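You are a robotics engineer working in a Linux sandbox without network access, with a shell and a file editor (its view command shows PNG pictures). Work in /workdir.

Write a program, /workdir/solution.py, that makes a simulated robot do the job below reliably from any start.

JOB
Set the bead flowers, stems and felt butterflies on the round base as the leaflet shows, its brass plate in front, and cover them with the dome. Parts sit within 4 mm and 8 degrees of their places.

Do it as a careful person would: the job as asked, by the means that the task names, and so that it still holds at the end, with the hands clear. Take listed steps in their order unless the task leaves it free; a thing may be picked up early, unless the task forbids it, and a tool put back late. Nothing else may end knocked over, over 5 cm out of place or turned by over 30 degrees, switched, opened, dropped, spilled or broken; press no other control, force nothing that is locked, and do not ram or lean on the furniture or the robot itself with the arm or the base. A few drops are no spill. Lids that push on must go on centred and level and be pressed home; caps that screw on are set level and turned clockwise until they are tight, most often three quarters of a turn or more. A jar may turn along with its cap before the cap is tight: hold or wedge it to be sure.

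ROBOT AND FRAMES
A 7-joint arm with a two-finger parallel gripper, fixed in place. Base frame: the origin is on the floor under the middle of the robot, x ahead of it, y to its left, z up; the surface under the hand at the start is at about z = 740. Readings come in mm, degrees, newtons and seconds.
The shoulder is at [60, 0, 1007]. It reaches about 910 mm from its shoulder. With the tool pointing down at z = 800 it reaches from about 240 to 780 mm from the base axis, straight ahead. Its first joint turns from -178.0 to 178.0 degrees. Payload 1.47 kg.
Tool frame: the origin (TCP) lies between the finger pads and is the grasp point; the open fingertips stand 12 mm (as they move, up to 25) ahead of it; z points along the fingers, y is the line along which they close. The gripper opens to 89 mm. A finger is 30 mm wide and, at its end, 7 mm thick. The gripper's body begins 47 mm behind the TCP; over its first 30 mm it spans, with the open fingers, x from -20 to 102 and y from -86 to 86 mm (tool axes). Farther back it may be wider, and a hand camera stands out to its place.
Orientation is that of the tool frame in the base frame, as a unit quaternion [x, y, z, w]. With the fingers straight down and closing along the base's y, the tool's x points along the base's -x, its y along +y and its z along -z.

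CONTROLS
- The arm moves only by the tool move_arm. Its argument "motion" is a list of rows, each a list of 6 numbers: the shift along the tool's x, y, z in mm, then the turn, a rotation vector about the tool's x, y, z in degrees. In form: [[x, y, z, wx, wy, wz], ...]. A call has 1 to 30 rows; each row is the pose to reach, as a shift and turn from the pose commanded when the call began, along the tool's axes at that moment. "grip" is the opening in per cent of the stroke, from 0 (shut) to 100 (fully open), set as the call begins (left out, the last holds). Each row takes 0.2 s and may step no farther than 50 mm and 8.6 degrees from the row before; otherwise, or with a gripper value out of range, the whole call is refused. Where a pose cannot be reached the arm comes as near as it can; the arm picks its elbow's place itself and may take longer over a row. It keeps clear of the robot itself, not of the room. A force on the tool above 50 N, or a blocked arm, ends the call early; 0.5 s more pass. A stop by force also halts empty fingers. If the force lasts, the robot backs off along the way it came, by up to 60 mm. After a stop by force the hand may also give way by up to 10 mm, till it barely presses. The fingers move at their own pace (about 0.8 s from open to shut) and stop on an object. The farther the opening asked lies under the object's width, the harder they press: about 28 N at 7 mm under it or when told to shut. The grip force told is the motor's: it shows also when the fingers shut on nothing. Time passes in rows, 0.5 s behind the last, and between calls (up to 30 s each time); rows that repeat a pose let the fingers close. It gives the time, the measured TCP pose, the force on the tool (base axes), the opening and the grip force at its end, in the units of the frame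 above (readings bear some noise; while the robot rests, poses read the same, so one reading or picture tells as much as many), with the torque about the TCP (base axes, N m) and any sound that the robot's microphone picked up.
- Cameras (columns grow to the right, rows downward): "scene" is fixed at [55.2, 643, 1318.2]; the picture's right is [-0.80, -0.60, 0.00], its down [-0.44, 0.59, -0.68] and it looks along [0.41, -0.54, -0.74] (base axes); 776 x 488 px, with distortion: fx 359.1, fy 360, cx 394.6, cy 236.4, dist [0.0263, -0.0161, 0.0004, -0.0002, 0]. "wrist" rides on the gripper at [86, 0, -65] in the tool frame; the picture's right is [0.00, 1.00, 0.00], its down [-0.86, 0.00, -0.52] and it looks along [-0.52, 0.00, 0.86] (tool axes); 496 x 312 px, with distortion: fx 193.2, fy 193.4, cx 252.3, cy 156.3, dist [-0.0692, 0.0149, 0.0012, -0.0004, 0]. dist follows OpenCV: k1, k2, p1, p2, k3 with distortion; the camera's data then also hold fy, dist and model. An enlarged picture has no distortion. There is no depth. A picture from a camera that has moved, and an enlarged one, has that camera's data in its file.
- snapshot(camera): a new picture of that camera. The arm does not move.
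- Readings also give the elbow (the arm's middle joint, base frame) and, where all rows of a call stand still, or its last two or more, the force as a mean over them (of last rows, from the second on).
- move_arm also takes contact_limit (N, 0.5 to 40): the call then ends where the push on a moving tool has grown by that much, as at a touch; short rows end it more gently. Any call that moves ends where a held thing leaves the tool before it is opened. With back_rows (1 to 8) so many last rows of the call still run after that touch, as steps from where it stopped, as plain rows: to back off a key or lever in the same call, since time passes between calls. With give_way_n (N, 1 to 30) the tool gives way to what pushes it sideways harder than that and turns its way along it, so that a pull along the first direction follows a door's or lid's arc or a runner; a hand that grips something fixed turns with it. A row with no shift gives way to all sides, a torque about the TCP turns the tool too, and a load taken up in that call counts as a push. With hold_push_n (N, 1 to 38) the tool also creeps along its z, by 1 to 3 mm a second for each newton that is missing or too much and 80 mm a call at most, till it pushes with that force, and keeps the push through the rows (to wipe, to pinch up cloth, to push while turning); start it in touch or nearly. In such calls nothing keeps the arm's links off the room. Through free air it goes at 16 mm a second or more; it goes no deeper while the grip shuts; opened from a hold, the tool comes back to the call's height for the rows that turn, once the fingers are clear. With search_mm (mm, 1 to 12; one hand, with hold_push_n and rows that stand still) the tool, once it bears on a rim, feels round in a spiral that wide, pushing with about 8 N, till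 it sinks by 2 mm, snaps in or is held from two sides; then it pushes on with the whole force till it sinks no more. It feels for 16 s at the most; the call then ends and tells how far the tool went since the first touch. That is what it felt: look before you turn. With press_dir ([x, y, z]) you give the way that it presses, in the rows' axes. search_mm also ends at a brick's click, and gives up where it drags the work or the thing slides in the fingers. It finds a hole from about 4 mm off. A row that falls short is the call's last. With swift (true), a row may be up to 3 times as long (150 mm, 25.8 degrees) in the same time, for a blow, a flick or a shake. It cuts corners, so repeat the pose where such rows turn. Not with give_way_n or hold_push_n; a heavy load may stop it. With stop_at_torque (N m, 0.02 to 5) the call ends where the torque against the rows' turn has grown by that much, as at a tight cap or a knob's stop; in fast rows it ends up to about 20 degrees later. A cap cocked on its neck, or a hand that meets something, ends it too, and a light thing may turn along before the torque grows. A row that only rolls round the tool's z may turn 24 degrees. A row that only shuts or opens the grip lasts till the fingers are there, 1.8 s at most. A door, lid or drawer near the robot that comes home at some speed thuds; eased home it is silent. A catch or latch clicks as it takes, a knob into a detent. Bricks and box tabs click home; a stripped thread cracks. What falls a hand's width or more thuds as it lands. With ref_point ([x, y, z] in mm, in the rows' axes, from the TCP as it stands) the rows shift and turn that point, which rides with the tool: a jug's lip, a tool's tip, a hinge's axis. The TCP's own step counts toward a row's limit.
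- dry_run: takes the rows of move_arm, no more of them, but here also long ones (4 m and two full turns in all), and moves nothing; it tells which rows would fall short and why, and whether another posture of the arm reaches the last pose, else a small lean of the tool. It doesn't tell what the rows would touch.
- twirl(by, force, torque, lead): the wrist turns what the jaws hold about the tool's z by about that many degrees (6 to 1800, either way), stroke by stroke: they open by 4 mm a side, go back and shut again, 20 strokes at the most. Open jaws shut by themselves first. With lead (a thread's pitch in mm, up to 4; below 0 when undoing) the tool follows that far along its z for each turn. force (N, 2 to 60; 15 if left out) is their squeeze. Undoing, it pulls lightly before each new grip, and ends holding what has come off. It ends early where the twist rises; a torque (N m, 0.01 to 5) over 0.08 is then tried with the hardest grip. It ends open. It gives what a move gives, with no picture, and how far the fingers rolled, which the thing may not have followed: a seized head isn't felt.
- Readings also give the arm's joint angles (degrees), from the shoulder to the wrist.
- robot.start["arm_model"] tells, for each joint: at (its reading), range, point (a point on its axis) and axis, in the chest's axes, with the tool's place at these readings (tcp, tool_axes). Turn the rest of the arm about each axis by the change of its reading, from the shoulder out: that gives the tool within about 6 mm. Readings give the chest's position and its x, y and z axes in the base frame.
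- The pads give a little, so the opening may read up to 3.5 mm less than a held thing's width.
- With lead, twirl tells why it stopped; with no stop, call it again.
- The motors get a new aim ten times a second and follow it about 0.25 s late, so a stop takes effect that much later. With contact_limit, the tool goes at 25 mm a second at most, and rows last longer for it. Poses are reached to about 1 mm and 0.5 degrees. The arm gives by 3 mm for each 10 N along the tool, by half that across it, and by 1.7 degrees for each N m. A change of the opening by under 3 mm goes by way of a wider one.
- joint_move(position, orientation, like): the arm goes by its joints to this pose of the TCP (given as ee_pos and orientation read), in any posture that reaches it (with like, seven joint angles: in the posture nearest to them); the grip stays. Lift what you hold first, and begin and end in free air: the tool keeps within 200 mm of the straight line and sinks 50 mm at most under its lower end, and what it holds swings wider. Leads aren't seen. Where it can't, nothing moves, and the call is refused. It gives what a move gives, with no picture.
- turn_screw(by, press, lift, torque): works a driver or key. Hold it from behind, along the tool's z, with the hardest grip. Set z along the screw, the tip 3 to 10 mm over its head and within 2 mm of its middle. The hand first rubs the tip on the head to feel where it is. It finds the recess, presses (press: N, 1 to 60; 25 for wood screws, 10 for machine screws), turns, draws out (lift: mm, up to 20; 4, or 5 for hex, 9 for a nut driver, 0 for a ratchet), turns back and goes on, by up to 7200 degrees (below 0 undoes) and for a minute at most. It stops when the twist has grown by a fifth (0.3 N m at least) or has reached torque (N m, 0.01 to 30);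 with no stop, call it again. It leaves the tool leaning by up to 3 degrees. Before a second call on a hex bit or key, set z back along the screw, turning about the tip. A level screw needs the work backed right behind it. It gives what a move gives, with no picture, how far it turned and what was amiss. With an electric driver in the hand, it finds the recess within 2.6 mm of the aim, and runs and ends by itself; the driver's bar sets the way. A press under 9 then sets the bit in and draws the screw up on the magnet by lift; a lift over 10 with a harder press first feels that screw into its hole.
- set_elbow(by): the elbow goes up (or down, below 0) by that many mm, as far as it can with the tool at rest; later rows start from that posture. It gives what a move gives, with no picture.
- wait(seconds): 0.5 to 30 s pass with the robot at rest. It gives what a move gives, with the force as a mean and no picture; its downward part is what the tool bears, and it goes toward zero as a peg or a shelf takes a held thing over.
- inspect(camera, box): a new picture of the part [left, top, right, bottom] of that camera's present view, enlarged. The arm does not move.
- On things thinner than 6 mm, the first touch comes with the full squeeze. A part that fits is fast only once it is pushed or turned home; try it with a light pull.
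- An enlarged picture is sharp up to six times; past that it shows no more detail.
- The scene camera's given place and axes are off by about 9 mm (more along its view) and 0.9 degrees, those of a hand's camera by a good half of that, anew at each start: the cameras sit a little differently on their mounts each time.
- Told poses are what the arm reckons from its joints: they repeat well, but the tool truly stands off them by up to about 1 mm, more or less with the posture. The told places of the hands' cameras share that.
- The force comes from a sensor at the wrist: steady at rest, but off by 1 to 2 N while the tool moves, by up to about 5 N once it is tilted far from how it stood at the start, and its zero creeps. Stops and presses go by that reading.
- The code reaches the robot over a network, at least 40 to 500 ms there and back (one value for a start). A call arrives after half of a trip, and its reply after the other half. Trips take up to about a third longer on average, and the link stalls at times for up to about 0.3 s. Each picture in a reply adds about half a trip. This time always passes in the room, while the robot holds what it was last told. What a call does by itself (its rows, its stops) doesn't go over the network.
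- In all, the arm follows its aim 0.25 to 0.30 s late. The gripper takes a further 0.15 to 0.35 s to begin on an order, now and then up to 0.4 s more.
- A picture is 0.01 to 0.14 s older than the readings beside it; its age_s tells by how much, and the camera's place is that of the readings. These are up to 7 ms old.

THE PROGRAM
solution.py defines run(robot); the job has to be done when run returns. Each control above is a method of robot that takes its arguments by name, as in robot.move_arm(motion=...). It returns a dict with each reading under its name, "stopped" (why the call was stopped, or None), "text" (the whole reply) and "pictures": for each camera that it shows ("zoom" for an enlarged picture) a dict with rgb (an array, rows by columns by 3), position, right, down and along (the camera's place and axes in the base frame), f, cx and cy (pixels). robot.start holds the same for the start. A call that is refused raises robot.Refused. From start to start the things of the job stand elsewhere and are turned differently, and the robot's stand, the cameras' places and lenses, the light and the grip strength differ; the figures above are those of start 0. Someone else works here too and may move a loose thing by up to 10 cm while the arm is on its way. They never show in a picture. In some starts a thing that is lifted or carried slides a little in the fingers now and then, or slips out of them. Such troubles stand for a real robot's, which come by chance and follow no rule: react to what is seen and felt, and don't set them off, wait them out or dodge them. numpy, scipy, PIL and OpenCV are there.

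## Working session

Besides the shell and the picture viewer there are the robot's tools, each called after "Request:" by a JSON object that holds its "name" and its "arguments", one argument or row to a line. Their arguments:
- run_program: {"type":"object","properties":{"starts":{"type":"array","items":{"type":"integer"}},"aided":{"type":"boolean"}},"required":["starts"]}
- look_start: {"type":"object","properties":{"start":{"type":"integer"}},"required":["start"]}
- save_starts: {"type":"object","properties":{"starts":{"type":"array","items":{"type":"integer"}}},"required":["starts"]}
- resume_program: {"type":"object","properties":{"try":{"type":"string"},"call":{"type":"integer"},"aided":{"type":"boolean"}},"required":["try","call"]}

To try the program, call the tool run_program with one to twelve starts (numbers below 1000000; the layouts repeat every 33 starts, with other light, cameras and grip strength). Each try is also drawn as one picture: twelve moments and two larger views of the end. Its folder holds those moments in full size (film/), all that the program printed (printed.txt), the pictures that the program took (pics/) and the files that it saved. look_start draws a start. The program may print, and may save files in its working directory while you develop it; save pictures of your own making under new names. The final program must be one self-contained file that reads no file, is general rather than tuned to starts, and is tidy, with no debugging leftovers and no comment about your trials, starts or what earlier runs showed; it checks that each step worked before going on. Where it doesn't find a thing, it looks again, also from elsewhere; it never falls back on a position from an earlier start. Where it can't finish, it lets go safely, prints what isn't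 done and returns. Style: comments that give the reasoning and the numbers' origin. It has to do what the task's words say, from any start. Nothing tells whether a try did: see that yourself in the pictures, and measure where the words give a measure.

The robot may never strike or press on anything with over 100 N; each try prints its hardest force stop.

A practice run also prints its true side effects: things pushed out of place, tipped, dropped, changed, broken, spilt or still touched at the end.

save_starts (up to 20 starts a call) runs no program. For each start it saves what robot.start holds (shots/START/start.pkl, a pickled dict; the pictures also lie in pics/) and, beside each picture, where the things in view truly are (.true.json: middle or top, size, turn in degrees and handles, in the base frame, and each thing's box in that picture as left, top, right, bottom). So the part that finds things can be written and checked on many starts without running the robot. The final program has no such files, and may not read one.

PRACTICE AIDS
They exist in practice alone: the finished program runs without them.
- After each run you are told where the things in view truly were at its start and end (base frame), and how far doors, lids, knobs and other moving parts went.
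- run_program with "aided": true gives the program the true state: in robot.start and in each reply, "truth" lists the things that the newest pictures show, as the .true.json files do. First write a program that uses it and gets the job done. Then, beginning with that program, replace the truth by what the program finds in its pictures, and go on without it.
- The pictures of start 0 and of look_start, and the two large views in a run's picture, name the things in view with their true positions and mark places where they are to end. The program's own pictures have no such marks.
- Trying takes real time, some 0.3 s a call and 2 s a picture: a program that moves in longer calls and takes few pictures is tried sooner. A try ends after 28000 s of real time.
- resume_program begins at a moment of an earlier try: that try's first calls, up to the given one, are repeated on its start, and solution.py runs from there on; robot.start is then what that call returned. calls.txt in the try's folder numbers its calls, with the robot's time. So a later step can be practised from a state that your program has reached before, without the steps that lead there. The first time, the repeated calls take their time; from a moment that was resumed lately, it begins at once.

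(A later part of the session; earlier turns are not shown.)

```bash
cd /workdir; cat > tab.py <<'E'
import json,pickle,glob,os
for s in sorted(int(x) for x in os.listdir('shots')):
    d=pickle.load(open(f'shots/{s}/start.pkl','rb'))
    th={}
    for c in ('scene','wrist'):
        for t in json.load(open(f'shots/{s}/pics/000_{c}.true.json'))['things']: th[t['name']]=t
    print('==',s,d['ee_pos'],d['orientation'],'cam',d['pictures']['scene']['position'],d['pictures']['scene']['f'],d['pictures']['wrist']['f'],d['pictures']['wrist']['position']-d['ee_pos'], d['chest position'])
    for n in sorted(th): 
        t=th[n]; print('   ',n,t['centre'],t['size'],t['yaw'],t['tilt'],t['foot_top_z'])
E
python3 tab.py
```

```text
== 0 [450.6, 273.0, 1062.3] [0.0, 1.0, 0.0, 0.0] cam [  55.2  643.  1318.2] 359.1 193.2 [-85.9  -0.3  65. ] [-0.0, 0.0, 1007.0]
    blue felt butterfly [251.0, 541.0, 781.0] [62.0, 48.0, 34.0] -45.0 0 [764.0, 798.0]
    clear display dome [622.0, 248.0, 831.0] [181.0, 181.0, 162.0] -45.0 0 [750.0, 911.0]
    dome display leaflet [587.0, 593.0, 873.0] [420.0, 193.0, 265.0] -44.0 0 [740.0, 1005.0]
    grey bead board [414.0, 378.0, 757.0] [740.0, 330.0, 35.0] -45.0 0 [740.0, 775.0]
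    long brass stem [240.0, 417.0, 800.0] [14.0, 13.0, 100.0] -45.0 0 [750.0, 850.0]
    medium brass stem [163.0, 495.0, 788.0] [14.0, 13.0, 76.0] -45.0 0 [750.0, 825.0]
    orange felt butterfly [283.0, 658.0, 781.0] [62.0, 48.0, 34.0] -45.0 0 [764.0, 798.0]
    pink bead flower [436.0, 213.0, 765.0] [31.0, 31.0, 31.0] -139.0 0 [750.0, 781.0]
    purple felt butterfly [364.0, 576.0, 781.0] [62.0, 48.0, 34.0] -45.0 0 [764.0, 798.0]
    red bead flower [498.0, 159.0, 765.0] [31.0, 31.0, 31.0] -45.0 0 [750.0, 781.0]
    round walnut base [449.0, 414.0, 765.0] [200.0, 200.0, 30.0] -45.0 0 [750.0, 780.0]
    short brass stem [201.0, 456.0, 776.0] [14.0, 13.0, 52.0] -45.0 0 [750.0, 801.0]
    yellow bead flower [544.0, 113.0, 765.0] [31.0, 31.0, 31.0] -45.0 0 [750.0, 781.0]
== 1 [387.4, 56.2, 1105.0] [0.0, 1.0, -0.001, 0.0] cam [ 220.1 -487.8 1323.6] 373.7 193.2 [-86.3   0.7  65. ] [0.1, -0.1, 1007.0]
    blue felt butterfly [251.0, 541.0, 781.0] [62.0, 48.0, 34.0] -45.0 0 [764.0, 798.0]
    clear display dome [631.0, 230.0, 831.0] [181.0, 181.0, 162.0] 38.0 0 [750.0, 911.0]
    long brass stem [240.0, 417.0, 800.0] [14.0, 13.0, 100.0] -45.0 0 [750.0, 850.0]
    medium brass stem [163.0, 495.0, 788.0] [14.0, 13.0, 76.0] -45.0 0 [750.0, 825.0]
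    orange felt butterfly [283.0, 658.0, 781.0] [62.0, 48.0, 34.0] -45.0 0 [764.0, 798.0]
    pink bead flower [453.0, 205.0, 765.0] [31.0, 31.0, 31.0] -45.0 0 [750.0, 781.0]
    purple felt butterfly [364.0, 576.0, 781.0] [62.0, 48.0, 34.0] -45.0 0 [764.0, 798.0]
    red bead flower [498.0, 159.0, 765.0] [31.0, 31.0, 31.0] -45.0 0 [750.0, 781.0]
    round walnut base [449.0, 414.0, 765.0] [200.0, 200.0, 30.0] -45.0 0 [750.0, 780.0]
    short brass stem [201.0, 456.0, 776.0] [14.0, 13.0, 52.0] -45.0 0 [750.0, 801.0]
    yellow bead flower [544.0, 113.0, 765.0] [31.0, 31.0, 31.0] -45.0 0 [750.0, 781.0]
== 2 [65.1, 432.8, 1038.7] [0.0, 1.0, 0.0, 0.0] cam [ 396.6 -490.5 1319.7] 330.2 193.2 [-86.5   0.1  65.2] [-0.1, 0.1, 1007.1]
    blue felt butterfly [322.0, 612.0, 781.0] [62.0, 48.0, 34.0] -45.0 0 [764.0, 798.0]
    clear display dome [693.0, 318.0, 831.0] [181.0, 181.0, 162.0] -45.0 0 [750.0, 911.0]
    long brass stem [311.0, 488.0, 800.0] [14.0, 13.0, 100.0] -45.0 0 [750.0, 850.0]
    medium brass stem [233.0, 566.0, 788.0] [14.0, 13.0, 76.0] -45.0 0 [750.0, 825.0]
    orange felt butterfly [354.0, 728.0, 781.0] [62.0, 48.0, 34.0] -45.0 0 [764.0, 798.0]
    pink bead flower [508.0, 286.0, 765.0] [31.0, 31.0, 31.0] 27.0 0 [750.0, 781.0]
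    purple felt butterfly [435.0, 647.0, 781.0] [62.0, 48.0, 34.0] -45.0 0 [764.0, 798.0]
    red bead flower [569.0, 230.0, 765.0] [31.0, 31.0, 31.0] -45.0 0 [750.0, 781.0]
    round walnut base [520.0, 484.0, 765.0] [200.0, 200.0, 30.0] -45.0 0 [750.0, 780.0]
    short brass stem [272.0, 527.0, 776.0] [14.0, 13.0, 52.0] -45.0 0 [750.0, 801.0]
    yellow bead flower [597.0, 184.0, 765.0] [31.0, 31.0, 31.0] 118.0 0 [750.0, 781.0]
== 3 [156.4, 488.6, 1034.6] [-0.001, 1.0, 0.0, 0.0] cam [ 406.1 -492.  1479.7] 341.0 193.2 [-86.5  -0.4  65.5] [0.1, 0.1, 1007.0]
    blue felt butterfly [251.0, 470.0, 781.0] [62.0, 48.0, 34.0] -45.0 0 [764.0, 798.0]
    clear display dome [622.0, 177.0, 831.0] [181.0, 181.0, 162.0] -45.0 0 [750.0, 911.0]
    grey bead board [414.0, 308.0, 757.0] [740.0, 330.0, 35.0] -45.0 0 [740.0, 775.0]
    long brass stem [240.0, 347.0, 800.0] [14.0, 13.0, 100.0] -45.0 0 [750.0, 850.0]
    medium brass stem [163.0, 424.0, 788.0] [14.0, 13.0, 76.0] -45.0 0 [750.0, 825.0]
    orange felt butterfly [283.0, 587.0, 781.0] [62.0, 48.0, 34.0] -45.0 0 [764.0, 798.0]
    pink bead flower [442.0, 142.0, 765.0] [31.0, 31.0, 31.0] 179.0 0 [750.0, 781.0]
    purple felt butterfly [364.0, 506.0, 781.0] [62.0, 48.0, 34.0] -45.0 0 [764.0, 798.0]
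    red bead flower [499.0, 88.0, 765.0] [31.0, 31.0, 31.0] -45.0 0 [750.0, 781.0]
    round walnut base [449.0, 343.0, 765.0] [200.0, 200.0, 30.0] -45.0 0 [750.0, 780.0]
    short brass stem [201.0, 385.0, 776.0] [14.0, 13.0, 52.0] -45.0 0 [750.0, 801.0]
    yellow bead flower [544.0, 43.0, 765.0] [31.0, 31.0, 31.0] -45.0 0 [750.0, 781.0]
== 4 [369.7, 137.1, 1109.8] [0.0, 1.0, 0.0, 0.0] cam [  58.3  498.8 1318. ] 338.5 193.2 [-86.1  -0.5  65.2] [-0.0, 0.1, 1007.1]
    blue felt butterfly [251.0, 612.0, 781.0] [62.0, 48.0, 34.0] -45.0 0 [764.0, 798.0]
    clear display dome [622.0, 318.0, 831.0] [181.0, 181.0, 162.0] -45.0 0 [750.0, 911.0]
    long brass stem [240.0, 488.0, 800.0] [14.0, 13.0, 100.0] -45.0 0 [750.0, 850.0]
    medium brass stem [163.0, 566.0, 788.0] [14.0, 13.0, 76.0] -45.0 0 [750.0, 825.0]
    orange felt butterfly [283.0, 728.0, 781.0] [62.0, 48.0, 34.0] -45.0 0 [764.0, 798.0]
    pink bead flower [453.0, 276.0, 765.0] [31.0, 31.0, 31.0] -45.0 0 [750.0, 781.0]
    purple felt butterfly [364.0, 647.0, 781.0] [62.0, 48.0, 34.0] -45.0 0 [764.0, 798.0]
    red bead flower [498.0, 230.0, 765.0] [31.0, 31.0, 31.0] -45.0 0 [750.0, 781.0]
    round walnut base [399.0, 460.0, 765.0] [200.0, 200.0, 30.0] 47.0 0 [750.0, 780.0]
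    short brass stem [201.0, 527.0, 776.0] [14.0, 13.0, 52.0] -45.0 0 [750.0, 801.0]
    yellow bead flower [544.0, 184.0, 765.0] [31.0, 31.0, 31.0] -45.0 0 [750.0, 781.0]
== 5 [352.1, 355.5, 1063.1] [0.0, 1.0, 0.0, 0.0] cam [ 400.6  494.5 1305.5] 358.2 193.2 [-86.7  -0.1  65.2] [0.0, 0.1, 1007.1]
    blue felt butterfly [216.0, 506.0, 781.0] [62.0, 48.0, 34.0] -45.0 0 [764.0, 798.0]
    clear display dome [587.0, 212.0, 831.0] [181.0, 181.0, 162.0] -45.0 0 [750.0, 911.0]
    dome display leaflet [552.0, 569.0, 873.0] [420.0, 193.0, 265.0] -42.0 0 [740.0, 1005.0]
    grey bead board [378.0, 343.0, 757.0] [740.0, 330.0, 35.0] -45.0 0 [740.0, 775.0]
    long brass stem [205.0, 382.0, 800.0] [14.0, 13.0, 100.0] -45.0 0 [750.0, 850.0]
    medium brass stem [127.0, 460.0, 788.0] [14.0, 13.0, 76.0] -45.0 0 [750.0, 825.0]
    orange felt butterfly [247.0, 622.0, 781.0] [62.0, 48.0, 34.0] -45.0 0 [764.0, 798.0]
    pink bead flower [417.0, 170.0, 765.0] [31.0, 31.0, 31.0] -45.0 0 [750.0, 781.0]
    purple felt butterfly [329.0, 541.0, 781.0] [62.0, 48.0, 34.0] -45.0 0 [764.0, 798.0]
    red bead flower [463.0, 124.0, 765.0] [31.0, 31.0, 31.0] -45.0 0 [750.0, 781.0]
    round walnut base [414.0, 378.0, 765.0] [200.0, 200.0, 30.0] -45.0 0 [750.0, 780.0]
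    short brass stem [166.0, 421.0, 776.0] [14.0, 13.0, 52.0] -45.0 0 [750.0, 801.0]
    yellow bead flower [509.0, 78.0, 765.0] [31.0, 31.0, 31.0] -45.0 0 [750.0, 781.0]
== 6 [120.5, 394.2, 1075.8] [0.0, 1.0, 0.0, 0.0] cam [ 394.4  648.5 1476.2] 287.7 193.2 [-86.5   0.3  65.3] [0.0, -0.0, 1007.2]
    blue felt butterfly [216.0, 506.0, 781.0] [62.0, 48.0, 34.0] -45.0 0 [764.0, 798.0]
    clear display dome [587.0, 212.0, 831.0] [181.0, 181.0, 162.0] -45.0 0 [750.0, 911.0]
    grey bead board [378.0, 343.0, 757.0] [740.0, 330.0, 35.0] -45.0 0 [740.0, 775.0]
    long brass stem [205.0, 382.0, 800.0] [14.0, 13.0, 100.0] -45.0 0 [750.0, 850.0]
    medium brass stem [127.0, 460.0, 788.0] [14.0, 13.0, 76.0] -45.0 0 [750.0, 825.0]
    orange felt butterfly [247.0, 622.0, 781.0] [62.0, 48.0, 34.0] -45.0 0 [764.0, 798.0]
    pink bead flower [417.0, 170.0, 765.0] [31.0, 31.0, 31.0] -45.0 0 [750.0, 781.0]
    purple felt butterfly [329.0, 541.0, 781.0] [62.0, 48.0, 34.0] -45.0 0 [764.0, 798.0]
    red bead flower [469.0, 140.0, 765.0] [31.0, 31.0, 31.0] 120.0 0 [750.0, 781.0]
    round walnut base [414.0, 378.0, 765.0] [200.0, 200.0, 30.0] -45.0 0 [750.0, 780.0]
    short brass stem [166.0, 421.0, 776.0] [14.0, 13.0, 52.0] -45.0 0 [750.0, 801.0]
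    yellow bead flower [509.0, 78.0, 765.0] [31.0, 31.0, 31.0] -45.0 0 [750.0, 781.0]
== 7 [410.3, 183.2, 1079.4] [0.0, 1.0, 0.0, 0.0] cam [ 226.1  495.7 1317.2] 319.7 193.2 [-86.3   0.1  65.5] [-0.1, 0.1, 1007.0]
    blue felt butterfly [322.0, 541.0, 781.0] [62.0, 48.0, 34.0] -45.0 0 [764.0, 798.0]
    clear display dome [693.0, 248.0, 831.0] [181.0, 181.0, 162.0] -45.0 0 [750.0, 911.0]
    grey bead board [484.0, 378.0, 757.0] [740.0, 330.0, 35.0] -45.0 0 [740.0, 775.0]
    long brass stem [311.0, 417.0, 800.0] [14.0, 13.0, 100.0] -45.0 0 [750.0, 850.0]
    medium brass stem [233.0, 495.0, 788.0] [14.0, 13.0, 76.0] -45.0 0 [750.0, 825.0]
    orange felt butterfly [354.0, 658.0, 781.0] [62.0, 48.0, 34.0] -45.0 0 [764.0, 798.0]
    pink bead flower [512.0, 221.0, 765.0] [31.0, 31.0, 31.0] -21.0 0 [750.0, 781.0]
    purple felt butterfly [435.0, 576.0, 781.0] [62.0, 48.0, 34.0] -45.0 0 [764.0, 798.0]
    red bead flower [569.0, 159.0, 765.0] [31.0, 31.0, 31.0] -45.0 0 [750.0, 781.0]
    round walnut base [520.0, 414.0, 765.0] [200.0, 200.0, 30.0] -45.0 0 [750.0, 780.0]
    short brass stem [272.0, 456.0, 776.0] [14.0, 13.0, 52.0] -45.0 0 [750.0, 801.0]
    yellow bead flower [619.0, 97.0, 765.0] [31.0, 31.0, 31.0] 147.0 0 [750.0, 781.0]
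== 8 [446.7, 292.5, 1011.1] [0.0, 1.0, 0.0, 0.0] cam [ 401.8  644.5 1316.2] 293.2 193.2 [-86.3   0.2  65.6] [-0.1, -0.1, 1007.0]
    blue felt butterfly [216.0, 576.0, 781.0] [62.0, 48.0, 34.0] -45.0 0 [764.0, 798.0]
    clear display dome [587.0, 283.0, 831.0] [181.0, 181.0, 162.0] -45.0 0 [750.0, 911.0]
    dome display leaflet [545.0, 646.0, 873.0] [420.0, 193.0, 265.0] -43.0 0 [740.0, 1005.0]
    grey bead board [378.0, 414.0, 757.0] [740.0, 330.0, 35.0] -45.0 0 [740.0, 775.0]
    long brass stem [205.0, 453.0, 800.0] [14.0, 13.0, 100.0] -45.0 0 [750.0, 850.0]
    medium brass stem [127.0, 530.0, 788.0] [14.0, 13.0, 76.0] -45.0 0 [750.0, 825.0]
    orange felt butterfly [247.0, 693.0, 781.0] [62.0, 48.0, 34.0] -45.0 0 [764.0, 798.0]
    pink bead flower [417.0, 240.0, 765.0] [31.0, 31.0, 31.0] -45.0 0 [750.0, 781.0]
    purple felt butterfly [329.0, 612.0, 781.0] [62.0, 48.0, 34.0] -45.0 0 [764.0, 798.0]
    red bead flower [463.0, 195.0, 765.0] [31.0, 31.0, 31.0] -45.0 0 [750.0, 781.0]
    round walnut base [387.0, 437.0, 765.0] [200.0, 200.0, 30.0] -146.0 0 [750.0, 780.0]
    short brass stem [166.0, 491.0, 776.0] [14.0, 13.0, 52.0] -45.0 0 [750.0, 801.0]
    yellow bead flower [509.0, 149.0, 765.0] [31.0, 31.0, 31.0] -45.0 0 [750.0, 781.0]
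== 9 [86.8, 446.1, 1088.2] [-0.001, 1.0, 0.0, 0.001] cam [ 398.   496.9 1475.4] 406.1 193.2 [-86.1  -0.1  65.1] [-0.1, 0.0, 1007.0]
    blue felt butterfly [216.0, 647.0, 781.0] [62.0, 48.0, 34.0] -45.0 0 [764.0, 798.0]
    clear display dome [572.0, 364.0, 831.0] [181.0, 181.0, 162.0] -51.0 0 [750.0, 911.0]
    long brass stem [205.0, 523.0, 800.0] [14.0, 13.0, 100.0] -45.0 0 [750.0, 850.0]
    medium brass stem [127.0, 601.0, 788.0] [14.0, 13.0, 76.0] -45.0 0 [750.0, 825.0]
    orange felt butterfly [247.0, 764.0, 781.0] [62.0, 48.0, 34.0] -45.0 0 [764.0, 798.0]
    pink bead flower [417.0, 311.0, 765.0] [31.0, 31.0, 31.0] -45.0 0 [750.0, 781.0]
    purple felt butterfly [329.0, 682.0, 781.0] [62.0, 48.0, 34.0] -45.0 0 [764.0, 798.0]
    red bead flower [463.0, 265.0, 765.0] [31.0, 31.0, 31.0] -45.0 0 [750.0, 781.0]
    round walnut base [414.0, 520.0, 765.0] [200.0, 200.0, 30.0] -45.0 0 [750.0, 780.0]
    short brass stem [170.0, 540.0, 776.0] [14.0, 13.0, 52.0] -5.0 0 [750.0, 801.0]
    yellow bead flower [509.0, 219.0, 765.0] [31.0, 31.0, 31.0] -45.0 0 [750.0, 781.0]
== 10 [370.9, 123.9, 1025.5] [-0.001, 1.0, -0.001, -0.001] cam [ 399.4  644.2 1476.3] 389.6 193.2 [-86.6   0.4  65.7] [0.1, -0.1, 1007.0]
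    blue felt butterfly [180.0, 541.0, 781.0] [62.0, 48.0, 34.0] -45.0 0 [764.0, 798.0]
    clear display dome [551.0, 248.0, 831.0] [181.0, 181.0, 162.0] -45.0 0 [750.0, 911.0]
    grey bead board [343.0, 378.0, 757.0] [740.0, 330.0, 35.0] -45.0 0 [740.0, 775.0]
    long brass stem [170.0, 417.0, 800.0] [14.0, 13.0, 100.0] -45.0 0 [750.0, 850.0]
    medium brass stem [92.0, 495.0, 788.0] [14.0, 13.0, 76.0] -45.0 0 [750.0, 825.0]
    orange felt butterfly [212.0, 658.0, 781.0] [62.0, 48.0, 34.0] -45.0 0 [764.0, 798.0]
    pink bead flower [364.0, 214.0, 765.0] [31.0, 31.0, 31.0] -162.0 0 [750.0, 781.0]
    purple felt butterfly [293.0, 576.0, 781.0] [62.0, 48.0, 34.0] -45.0 0 [764.0, 798.0]
    red bead flower [428.0, 159.0, 765.0] [31.0, 31.0, 31.0] -45.0 0 [750.0, 781.0]
    round walnut base [378.0, 414.0, 765.0] [200.0, 200.0, 30.0] -45.0 0 [750.0, 780.0]
    short brass stem [117.0, 443.0, 776.0] [14.0, 13.0, 52.0] -139.0 0 [750.0, 801.0]
    yellow bead flower [474.0, 113.0, 765.0] [31.0, 31.0, 31.0] -45.0 0 [750.0, 781.0]
== 11 [-7.4, 444.2, 1025.5] [0.0, 1.0, 0.0, 0.0] cam [ 396.3  646.1 1316. ] 287.7 193.2 [-86.5  -0.8  65.5] [-0.1, -0.1, 1006.9]
    blue felt butterfly [286.0, 647.0, 781.0] [62.0, 48.0, 34.0] -45.0 0 [764.0, 798.0]
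    clear display dome [658.0, 354.0, 831.0] [181.0, 181.0, 162.0] -45.0 0 [750.0, 911.0]
    long brass stem [276.0, 523.0, 800.0] [14.0, 13.0, 100.0] -45.0 0 [750.0, 850.0]
    medium brass stem [198.0, 601.0, 788.0] [14.0, 13.0, 76.0] -45.0 0 [750.0, 825.0]
    orange felt butterfly [318.0, 764.0, 781.0] [62.0, 48.0, 34.0] -45.0 0 [764.0, 798.0]
    pink bead flower [488.0, 311.0, 765.0] [31.0, 31.0, 31.0] -45.0 0 [750.0, 781.0]
    purple felt butterfly [400.0, 682.0, 781.0] [62.0, 48.0, 34.0] -45.0 0 [764.0, 798.0]
    red bead flower [534.0, 265.0, 765.0] [31.0, 31.0, 31.0] -45.0 0 [750.0, 781.0]
    round walnut base [484.0, 520.0, 765.0] [200.0, 200.0, 30.0] -45.0 0 [750.0, 780.0]
    short brass stem [237.0, 562.0, 776.0] [14.0, 13.0, 52.0] -45.0 0 [750.0, 801.0]
    yellow bead flower [567.0, 209.0, 765.0] [31.0, 31.0, 31.0] -148.0 0 [750.0, 781.0]
== 12 [418.5, 270.6, 1069.4] [0.0, 1.0, 0.0, 0.0] cam [  54.9 -638.2 1486.4] 329.9 193.2 [-86.4   0.4  65.2] [-0.0, -0.1, 1007.0]
    blue felt butterfly [286.0, 647.0, 781.0] [62.0, 48.0, 34.0] -45.0 0 [764.0, 798.0]
    clear display dome [658.0, 354.0, 831.0] [181.0, 181.0, 162.0] -45.0 0 [750.0, 911.0]
    grey bead board [449.0, 484.0, 757.0] [740.0, 330.0, 35.0] -45.0 0 [740.0, 775.0]
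    long brass stem [276.0, 523.0, 800.0] [14.0, 13.0, 100.0] -45.0 0 [750.0, 850.0]
    medium brass stem [198.0, 601.0, 788.0] [14.0, 13.0, 76.0] -45.0 0 [750.0, 825.0]
    orange felt butterfly [318.0, 764.0, 781.0] [62.0, 48.0, 34.0] -45.0 0 [764.0, 798.0]
    pink bead flower [488.0, 311.0, 765.0] [31.0, 31.0, 31.0] -45.0 0 [750.0, 781.0]
    purple felt butterfly [399.0, 682.0, 781.0] [62.0, 48.0, 34.0] -45.0 0 [764.0, 798.0]
    red bead flower [534.0, 265.0, 765.0] [31.0, 31.0, 31.0] -45.0 0 [750.0, 781.0]
    round walnut base [484.0, 520.0, 765.0] [200.0, 200.0, 30.0] -45.0 0 [750.0, 780.0]
    short brass stem [237.0, 562.0, 776.0] [14.0, 13.0, 52.0] -45.0 0 [750.0, 801.0]
    yellow bead flower [560.0, 218.0, 765.0] [31.0, 31.0, 31.0] -168.0 0 [750.0, 781.0]
== 13 [298.0, 261.1, 1012.3] [0.0, 1.0, 0.0, 0.0] cam [  61.  -496.2 1322.2] 287.7 193.2 [-86.2   0.1  65.2] [0.0, -0.2, 1006.8]
    blue felt butterfly [286.0, 576.0, 781.0] [62.0, 48.0, 34.0] -45.0 0 [764.0, 798.0]
    clear display dome [658.0, 283.0, 831.0] [181.0, 181.0, 162.0] -45.0 0 [750.0, 911.0]
    grey bead board [449.0, 414.0, 757.0] [740.0, 330.0, 35.0] -45.0 0 [740.0, 775.0]
    long brass stem [276.0, 453.0, 800.0] [14.0, 13.0, 100.0] -45.0 0 [750.0, 850.0]
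    medium brass stem [198.0, 530.0, 788.0] [14.0, 13.0, 76.0] -45.0 0 [750.0, 825.0]
    orange felt butterfly [318.0, 693.0, 781.0] [62.0, 48.0, 34.0] -45.0 0 [764.0, 798.0]
    pink bead flower [498.0, 250.0, 765.0] [31.0, 31.0, 31.0] -7.0 0 [750.0, 781.0]
    purple felt butterfly [400.0, 612.0, 781.0] [62.0, 48.0, 34.0] -45.0 0 [764.0, 798.0]
    red bead flower [534.0, 195.0, 765.0] [31.0, 31.0, 31.0] -45.0 0 [750.0, 781.0]
    round walnut base [484.0, 449.0, 765.0] [200.0, 200.0, 30.0] -45.0 0 [750.0, 780.0]
    short brass stem [237.0, 491.0, 776.0] [14.0, 13.0, 52.0] -45.0 0 [750.0, 801.0]
    yellow bead flower [580.0, 149.0, 765.0] [31.0, 31.0, 31.0] -45.0 0 [750.0, 781.0]
== 14 [444.1, 130.9, 1038.8] [0.0, 1.0, 0.0, 0.0] cam [ 400.4  496.  1475.5] 343.6 193.2 [-86.2   0.2  65.3] [0.1, -0.1, 1006.9]
    blue felt butterfly [251.0, 541.0, 781.0] [62.0, 48.0, 34.0] -45.0 0 [764.0, 798.0]
    clear display dome [622.0, 247.0, 831.0] [181.0, 181.0, 162.0] -45.0 0 [750.0, 911.0]
    grey bead board [414.0, 378.0, 757.0] [740.0, 330.0, 35.0] -45.0 0 [740.0, 775.0]
    long brass stem [240.0, 417.0, 800.0] [14.0, 13.0, 100.0] -45.0 0 [750.0, 850.0]
    medium brass stem [163.0, 495.0, 788.0] [14.0, 13.0, 76.0] -45.0 0 [750.0, 825.0]
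    orange felt butterfly [283.0, 658.0, 781.0] [62.0, 48.0, 34.0] -45.0 0 [764.0, 798.0]
    pink bead flower [453.0, 205.0, 765.0] [31.0, 31.0, 31.0] -45.0 0 [750.0, 781.0]
    purple felt butterfly [364.0, 576.0, 781.0] [62.0, 48.0, 34.0] -45.0 0 [764.0, 798.0]
    red bead flower [499.0, 159.0, 765.0] [31.0, 31.0, 31.0] -45.0 0 [750.0, 781.0]
    round walnut base [393.0, 375.0, 765.0] [200.0, 200.0, 30.0] 137.0 0 [750.0, 780.0]
    short brass stem [205.0, 471.0, 776.0] [14.0, 13.0, 52.0] 43.0 0 [750.0, 801.0]
    yellow bead flower [561.0, 103.0, 765.0] [31.0, 31.0, 31.0] 85.0 0 [750.0, 781.0]
== 15 [398.3, 260.5, 1080.6] [-0.002, 1.0, 0.0, 0.0] cam [ 223.6 -489.1 1321.8] 344.4 193.2 [-86.5  -0.5  65.1] [-0.0, -0.1, 1006.9]
    blue felt butterfly [322.0, 470.0, 781.0] [62.0, 48.0, 34.0] -45.0 0 [764.0, 798.0]
    clear display dome [693.0, 177.0, 831.0] [181.0, 181.0, 162.0] -45.0 0 [750.0, 911.0]
    grey bead board [484.0, 308.0, 757.0] [740.0, 330.0, 35.0] -45.0 0 [740.0, 775.0]
    long brass stem [311.0, 347.0, 800.0] [14.0, 13.0, 100.0] -45.0 0 [750.0, 850.0]
    medium brass stem [233.0, 424.0, 788.0] [14.0, 13.0, 76.0] -45.0 0 [750.0, 825.0]
    orange felt butterfly [354.0, 587.0, 781.0] [62.0, 48.0, 34.0] -45.0 0 [764.0, 798.0]
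    pink bead flower [513.0, 122.0, 765.0] [31.0, 31.0, 31.0] 124.0 0 [750.0, 781.0]
    purple felt butterfly [435.0, 506.0, 781.0] [62.0, 48.0, 34.0] -45.0 0 [764.0, 798.0]
    red bead flower [569.0, 88.0, 765.0] [31.0, 31.0, 31.0] -45.0 0 [750.0, 781.0]
    round walnut base [520.0, 343.0, 765.0] [200.0, 200.0, 30.0] -45.0 0 [750.0, 780.0]
    short brass stem [272.0, 385.0, 776.0] [14.0, 13.0, 52.0] -45.0 0 [750.0, 801.0]
    yellow bead flower [615.0, 43.0, 765.0] [31.0, 31.0, 31.0] -45.0 0 [750.0, 781.0]
== 16 [411.8, 93.7, 1044.2] [0.001, 1.0, 0.0, 0.0] cam [ 219.4  643.8 1476.4] 310.3 193.2 [-86.3  -0.7  65.7] [-0.1, 0.3, 1006.9]
    blue felt butterfly [180.0, 612.0, 781.0] [62.0, 48.0, 34.0] -45.0 0 [764.0, 798.0]
    clear display dome [551.0, 318.0, 831.0] [181.0, 181.0, 162.0] -45.0 0 [750.0, 911.0]
    long brass stem [170.0, 488.0, 800.0] [14.0, 13.0, 100.0] -45.0 0 [750.0, 850.0]
    medium brass stem [92.0, 566.0, 788.0] [14.0, 13.0, 76.0] -45.0 0 [750.0, 825.0]
    orange felt butterfly [212.0, 728.0, 781.0] [62.0, 48.0, 34.0] -45.0 0 [764.0, 798.0]
    pink bead flower [382.0, 276.0, 765.0] [31.0, 31.0, 31.0] -45.0 0 [750.0, 781.0]
    purple felt butterfly [293.0, 647.0, 781.0] [62.0, 48.0, 34.0] -45.0 0 [764.0, 798.0]
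    red bead flower [428.0, 230.0, 765.0] [31.0, 31.0, 31.0] -45.0 0 [750.0, 781.0]
    round walnut base [378.0, 484.0, 765.0] [200.0, 200.0, 30.0] -45.0 0 [750.0, 780.0]
    short brass stem [131.0, 527.0, 776.0] [14.0, 13.0, 52.0] -45.0 0 [750.0, 801.0]
    yellow bead flower [474.0, 184.0, 765.0] [31.0, 31.0, 31.0] -45.0 0 [750.0, 781.0]
== 17 [172.6, 453.6, 1102.2] [0.0, 1.0, -0.001, 0.0] cam [ 397.6  644.5 1316.3] 287.7 193.2 [-86.4  -0.1  65.1] [-0.1, -0.1, 1007.2]
    blue felt butterfly [216.0, 576.0, 781.0] [62.0, 48.0, 34.0] -45.0 0 [764.0, 798.0]
    clear display dome [587.0, 283.0, 831.0] [181.0, 181.0, 162.0] -45.0 0 [750.0, 911.0]
    grey bead board [378.0, 414.0, 757.0] [740.0, 330.0, 35.0] -45.0 0 [740.0, 775.0]
    long brass stem [205.0, 453.0, 800.0] [14.0, 13.0, 100.0] -45.0 0 [750.0, 850.0]
    medium brass stem [127.0, 530.0, 788.0] [14.0, 13.0, 76.0] -45.0 0 [750.0, 825.0]
    orange felt butterfly [247.0, 693.0, 781.0] [62.0, 48.0, 34.0] -45.0 0 [764.0, 798.0]
    pink bead flower [417.0, 240.0, 765.0] [31.0, 31.0, 31.0] -45.0 0 [750.0, 781.0]
    purple felt butterfly [329.0, 612.0, 781.0] [62.0, 48.0, 34.0] -45.0 0 [764.0, 798.0]
    red bead flower [463.0, 195.0, 765.0] [31.0, 31.0, 31.0] -45.0 0 [750.0, 781.0]
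    round walnut base [414.0, 449.0, 765.0] [200.0, 200.0, 30.0] -45.0 0 [750.0, 780.0]
    short brass stem [166.0, 491.0, 776.0] [14.0, 13.0, 52.0] -45.0 0 [750.0, 801.0]
    yellow bead flower [509.0, 149.0, 765.0] [31.0, 31.0, 31.0] -45.0 0 [750.0, 781.0]
== 18 [376.9, 110.3, 1095.6] [-0.001, 1.0, 0.0, 0.0] cam [  56.3  643.6 1318.4] 324.5 193.2 [-86.5   0.   65.1] [0.2, 0.1, 1007.0]
    blue felt butterfly [251.0, 612.0, 781.0] [62.0, 48.0, 34.0] -45.0 0 [764.0, 798.0]
    clear display dome [622.0, 318.0, 831.0] [181.0, 181.0, 162.0] -45.0 0 [750.0, 911.0]
    long brass stem [240.0, 488.0, 800.0] [14.0, 13.0, 100.0] -45.0 0 [750.0, 850.0]
    medium brass stem [163.0, 566.0, 788.0] [14.0, 13.0, 76.0] -45.0 0 [750.0, 825.0]
    orange felt butterfly [283.0, 728.0, 781.0] [62.0, 48.0, 34.0] -45.0 0 [764.0, 798.0]
    pink bead flower [453.0, 276.0, 765.0] [31.0, 31.0, 31.0] -45.0 0 [750.0, 781.0]
    purple felt butterfly [364.0, 647.0, 781.0] [62.0, 48.0, 34.0] -45.0 0 [764.0, 798.0]
    red bead flower [498.0, 230.0, 765.0] [31.0, 31.0, 31.0] -45.0 0 [750.0, 781.0]
    round walnut base [402.0, 462.0, 765.0] [200.0, 200.0, 30.0] 50.0 0 [750.0, 780.0]
    short brass stem [201.0, 527.0, 776.0] [14.0, 13.0, 52.0] -45.0 0 [750.0, 801.0]
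    yellow bead flower [544.0, 184.0, 765.0] [31.0, 31.0, 31.0] -45.0 0 [750.0, 781.0]
== 19 [372.1, 373.3, 1071.3] [0.001, 1.0, 0.0, 0.001] cam [ 393.4 -494.6 1478. ] 309.5 193.2 [-86.7   0.3  65.2] [0.0, 0.2, 1006.9]
    blue felt butterfly [280.0, 564.0, 781.0] [62.0, 48.0, 34.0] -44.0 0 [764.0, 798.0]
    clear display dome [656.0, 276.0, 831.0] [181.0, 181.0, 162.0] -44.0 0 [750.0, 911.0]
    dome display leaflet [611.0, 659.0, 873.0] [420.0, 193.0, 265.0] -43.0 0 [740.0, 1005.0]
    grey bead board [445.0, 404.0, 757.0] [740.0, 330.0, 35.0] -44.0 0 [740.0, 775.0]
    long brass stem [271.0, 440.0, 800.0] [14.0, 13.0, 100.0] -44.0 0 [750.0, 850.0]
    medium brass stem [192.0, 516.0, 788.0] [14.0, 13.0, 76.0] -44.0 0 [750.0, 825.0]
    orange felt butterfly [309.0, 681.0, 781.0] [62.0, 48.0, 34.0] -44.0 0 [764.0, 798.0]
    pink bead flower [487.0, 231.0, 765.0] [31.0, 31.0, 31.0] -44.0 0 [750.0, 781.0]
    purple felt butterfly [392.0, 601.0, 781.0] [62.0, 48.0, 34.0] -44.0 0 [764.0, 798.0]
    red bead flower [533.0, 186.0, 765.0] [31.0, 31.0, 31.0] -44.0 0 [750.0, 781.0]
    round walnut base [425.0, 399.0, 765.0] [200.0, 200.0, 30.0] -39.0 0 [750.0, 780.0]
    short brass stem [231.0, 478.0, 776.0] [14.0, 13.0, 52.0] -44.0 0 [750.0, 801.0]
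    yellow bead flower [585.0, 161.0, 765.0] [31.0, 31.0, 31.0] -21.0 0 [750.0, 781.0]
== 20 [239.6, 275.1, 1044.4] [-0.001, 1.0, 0.001, 0.001] cam [ 404.5 -492.7 1478.1] 352.3 193.2 [-86.1  -0.4  65.2] [-0.1, 0.1, 1007.2]
    blue felt butterfly [251.0, 541.0, 781.0] [62.0, 48.0, 34.0] -45.0 0 [764.0, 798.0]
    clear display dome [622.0, 248.0, 831.0] [181.0, 181.0, 162.0] -45.0 0 [750.0, 911.0]
    grey bead board [414.0, 378.0, 757.0] [740.0, 330.0, 35.0] -45.0 0 [740.0, 775.0]
    long brass stem [240.0, 417.0, 800.0] [14.0, 13.0, 100.0] -45.0 0 [750.0, 850.0]
    medium brass stem [163.0, 495.0, 788.0] [14.0, 13.0, 76.0] -45.0 0 [750.0, 825.0]
    orange felt butterfly [283.0, 658.0, 781.0] [62.0, 48.0, 34.0] -45.0 0 [764.0, 798.0]
    pink bead flower [453.0, 205.0, 765.0] [31.0, 31.0, 31.0] -45.0 0 [750.0, 781.0]
    purple felt butterfly [364.0, 576.0, 781.0] [62.0, 48.0, 34.0] -45.0 0 [764.0, 798.0]
    red bead flower [498.0, 159.0, 765.0] [31.0, 31.0, 31.0] -45.0 0 [750.0, 781.0]
    round walnut base [449.0, 414.0, 765.0] [200.0, 200.0, 30.0] -45.0 0 [750.0, 780.0]
    short brass stem [201.0, 456.0, 776.0] [14.0, 13.0, 52.0] -45.0 0 [750.0, 801.0]
    yellow bead flower [544.0, 113.0, 765.0] [31.0, 31.0, 31.0] -45.0 0 [750.0, 781.0]
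== 21 [149.1, 492.3, 1006.9] [0.0, 1.0, 0.0, 0.0] cam [ 396.2  499.2 1315.4] 287.7 193.2 [-86.3   0.1  64.3] [0.0, -0.0, 1007.0]
    blue felt butterfly [216.0, 576.0, 781.0] [62.0, 48.0, 34.0] -45.0 0 [764.0, 798.0]
    clear display dome [587.0, 283.0, 831.0] [181.0, 181.0, 162.0] -45.0 0 [750.0, 911.0]
    grey bead board [378.0, 414.0, 757.0] [740.0, 330.0, 35.0] -45.0 0 [740.0, 775.0]
    long brass stem [205.0, 453.0, 800.0] [14.0, 13.0, 100.0] -45.0 0 [750.0, 850.0]
    medium brass stem [127.0, 530.0, 788.0] [14.0, 13.0, 76.0] -45.0 0 [750.0, 825.0]
    orange felt butterfly [248.0, 693.0, 781.0] [62.0, 48.0, 34.0] -45.0 0 [764.0, 798.0]
    pink bead flower [424.0, 260.0, 765.0] [31.0, 31.0, 31.0] 149.0 0 [750.0, 781.0]
    purple felt butterfly [329.0, 612.0, 781.0] [62.0, 48.0, 34.0] -45.0 0 [764.0, 798.0]
    red bead flower [463.0, 194.0, 765.0] [31.0, 31.0, 31.0] -45.0 0 [750.0, 781.0]
    round walnut base [414.0, 449.0, 765.0] [200.0, 200.0, 30.0] -45.0 0 [750.0, 780.0]
    short brass stem [166.0, 491.0, 776.0] [14.0, 13.0, 52.0] -45.0 0 [750.0, 801.0]
    yellow bead flower [509.0, 148.0, 765.0] [31.0, 31.0, 31.0] -45.0 0 [750.0, 781.0]
== 22 [429.0, 64.2, 1048.8] [0.0, 1.0, 0.0, 0.0] cam [ 220.2 -639.7 1320. ] 389.6 193.2 [-85.9  -0.2  65.1] [-0.0, -0.0, 1007.1]
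    blue felt butterfly [357.0, 506.0, 781.0] [62.0, 48.0, 34.0] -45.0 0 [764.0, 798.0]
    clear display dome [728.0, 212.0, 831.0] [181.0, 181.0, 162.0] -45.0 0 [750.0, 911.0]
    grey bead board [520.0, 343.0, 757.0] [740.0, 330.0, 35.0] -45.0 0 [740.0, 775.0]
    long brass stem [346.0, 382.0, 800.0] [14.0, 13.0, 100.0] -45.0 0 [750.0, 850.0]
    medium brass stem [269.0, 460.0, 788.0] [14.0, 13.0, 76.0] -45.0 0 [750.0, 825.0]
    orange felt butterfly [389.0, 622.0, 781.0] [62.0, 48.0, 34.0] -45.0 0 [764.0, 798.0]
    pink bead flower [559.0, 170.0, 765.0] [31.0, 31.0, 31.0] -45.0 0 [750.0, 781.0]
    purple felt butterfly [470.0, 541.0, 781.0] [62.0, 48.0, 34.0] -45.0 0 [764.0, 798.0]
    red bead flower [605.0, 124.0, 765.0] [31.0, 31.0, 31.0] -45.0 0 [750.0, 781.0]
    round walnut base [555.0, 378.0, 765.0] [200.0, 200.0, 30.0] -45.0 0 [750.0, 780.0]
    short brass stem [308.0, 421.0, 776.0] [14.0, 13.0, 52.0] -45.0 0 [750.0, 801.0]
    yellow bead flower [651.0, 78.0, 765.0] [31.0, 31.0, 31.0] -45.0 0 [750.0, 781.0]
```

Request:
{"name": "look_start", "arguments": {
  "start": 4
}}

```text
time: 0.0
ee_pos: [369.7, 137.1, 1109.8]
orientation: [0.0, 1.0, 0.0, 0.0]
contact_force: [0.0, 0.0, 0.0]
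wrist_torque: [0.0, 0.0, 0.0]
gripper_width: 88.7
gripper_force: 0.0
joint angles: [69.9, -33.0, -32.1, 117.8, -16.8, 91.0, -138.2]
elbow: [43.9, -124.1, 1277.0]
chest position: [-0.0, 0.1, 1007.1]
chest axes: [[1.0, 0.0002, 0.0], [-0.0002, 1.0, 0.0], [0.0, 0.0, 1.0]]
pictures: runs/004_start4/pics/000_scene.png, runs/004_start4/pics/000_wrist.png
```

```bash
cd /workdir; cat > mont.py <<'E'
import sys,cv2,numpy as np
def mont(files,out,cols=2,scale=1.0,label=True):
    ims=[cv2.imread(f) for f in files]
    ims=[cv2.resize(i,None,fx=scale,fy=scale,interpolation=cv2.INTER_AREA if scale<1 else cv2.INTER_CUBIC) for i in ims]
    h=max(i.shape[0] for i in ims); w=max(i.shape[1] for i in ims)
    rows=(len(ims)+cols-1)//cols
    M=np.zeros((rows*h,cols*w,3),np.uint8)
    for k,i in enumerate(ims):
        if label: cv2.putText(i,'/'.join(files[k].split('/')[-3::2]),(3,12),0,0.4,(0,255,255),1)
        M[k//cols*h:k//cols*h+i.shape[0],k%cols*w:k%cols*w+i.shape[1]]=i
    cv2.imwrite(out,M)
if __name__=='__main__':
    mont(sys.argv[4:],sys.argv[1],int(sys.argv[2]),float(sys.argv[3]))
E
python3 mont.py m.png 2 1 shots/{4,5,8,14,19,22}/pics/000_scene.png
```

```text
(no output)
```

View /workdir/m.png

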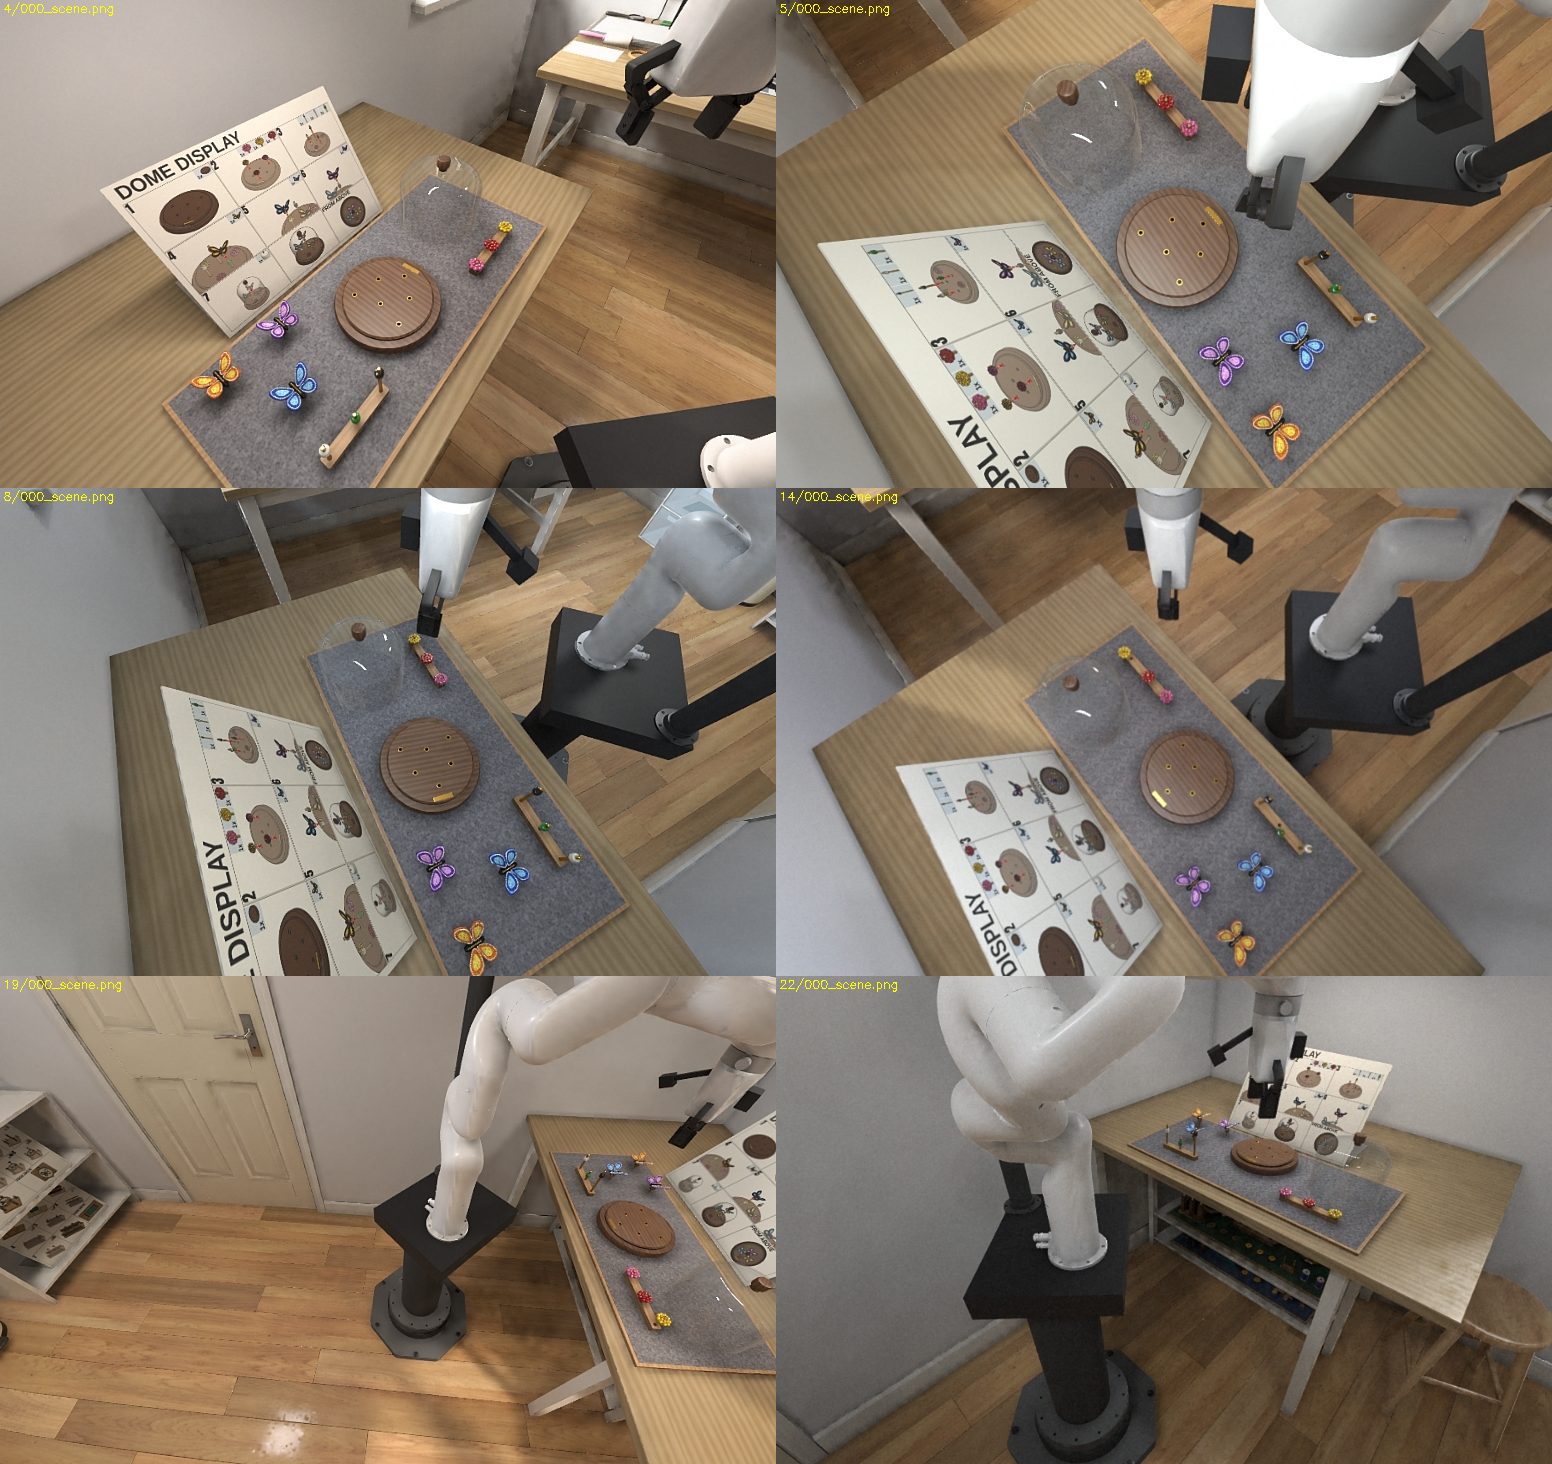

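View /workdir/runs/004_start4/pics/000_scene.png

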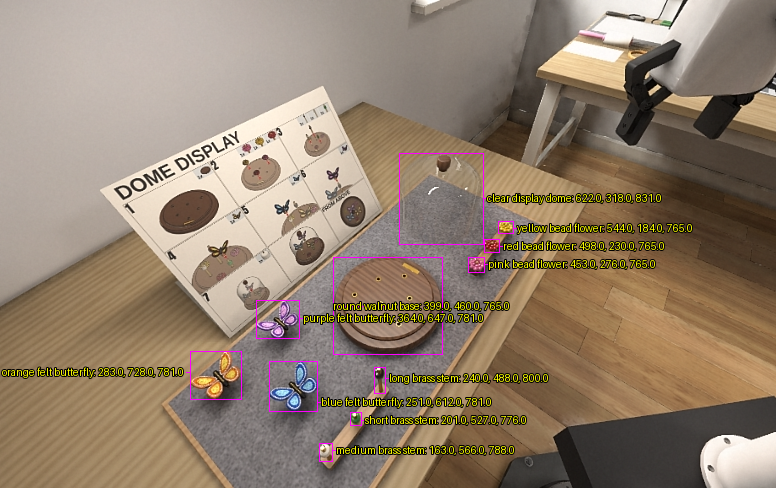

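```bash
cd /workdir; cat > lib0.py <<'E'
import numpy as np, cv2, time, pickle
from scipy.spatial.transform import Rotation as Rot

def rz(a): return Rot.from_euler('z',a,degrees=True).as_matrix()
DOWN=np.diag([-1.,1,-1])
def tool(yaw,pitch=0.):
    # yaw: direction in which the camera looks (tool -x), pitch: fingers lean toward it
    return rz(yaw)@Rot.from_euler('y',-pitch,degrees=True).as_matrix()@DOWN
class Arm:
    def __init__(s,robot):
        s.r=robot; s.last=robot.start
        s.p=np.array(robot.start['ee_pos'],float); s.R=Rot.from_quat(robot.start['orientation']).as_matrix()
    def rows(s,p,R,step=45.,ang=8.):
        d=s.R.T@(np.array(p,float)-s.p); w=Rot.from_matrix(s.R.T@R).as_rotvec(degrees=True)
        n=max(1,int(np.ceil(max(np.linalg.norm(d)/step,np.linalg.norm(w)/ang))))
        return [list(map(float,np.r_[d,w]*k/n)) for k in range(1,n+1)]
    def go(s,p,R=None,step=45.,ang=8.,hold=0,**kw):
        R=s.R if R is None else R
        p=np.array(p,float)
        while True:
            rows=s.rows(p,R,step,ang)
            part=len(rows)>30-hold
            rows=rows[:28] if part else rows+[rows[-1]]*hold
            o=s.r.move_arm(motion=rows,**kw); s.last=o
            if o['stopped']:
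                print('STOP',o['text'])
                s.p=np.array(o['ee_pos'],float); s.R=Rot.from_quat(o['orientation']).as_matrix(); return o
            s.p=s.p+s.R@np.array(rows[-1][:3]); s.R=s.R@Rot.from_rotvec(rows[-1][3:],degrees=True).as_matrix()
            if not part: return o
def truth(o): return {t['name']:t for t in o['truth']} if isinstance(o['truth'],list) else o['truth']
E
cat lib0.py > solution.py; cat >> solution.py <<'E'
def run(robot):
    a=Arm(robot)
    print(robot.start['truth'])
    T=truth(robot.start)
    L=np.array(T['dome display leaflet']['centre'])
    f=np.array([1,1,0])/2**.5
    o=a.go([a.p[0],a.p[1],1080],tool(45,0)); print(o['text'], o.keys())
    o=a.go(L-f*150+[0,0,150],tool(45,25),hold=1); print(o['text'])
    o=robot.snapshot(camera='wrist'); print(o['text'])
    for b in ([100,20,400,210],[100,20,250,115],[250,20,400,115],[100,100,250,195],[250,100,400,195]):
        o=robot.inspect(camera='wrist',box=b); print(o['text']); print({k:(v if k!='rgb' else v.shape) for k,v in o['pictures']['zoom'].items()})
E
```

```text
(no output)
```

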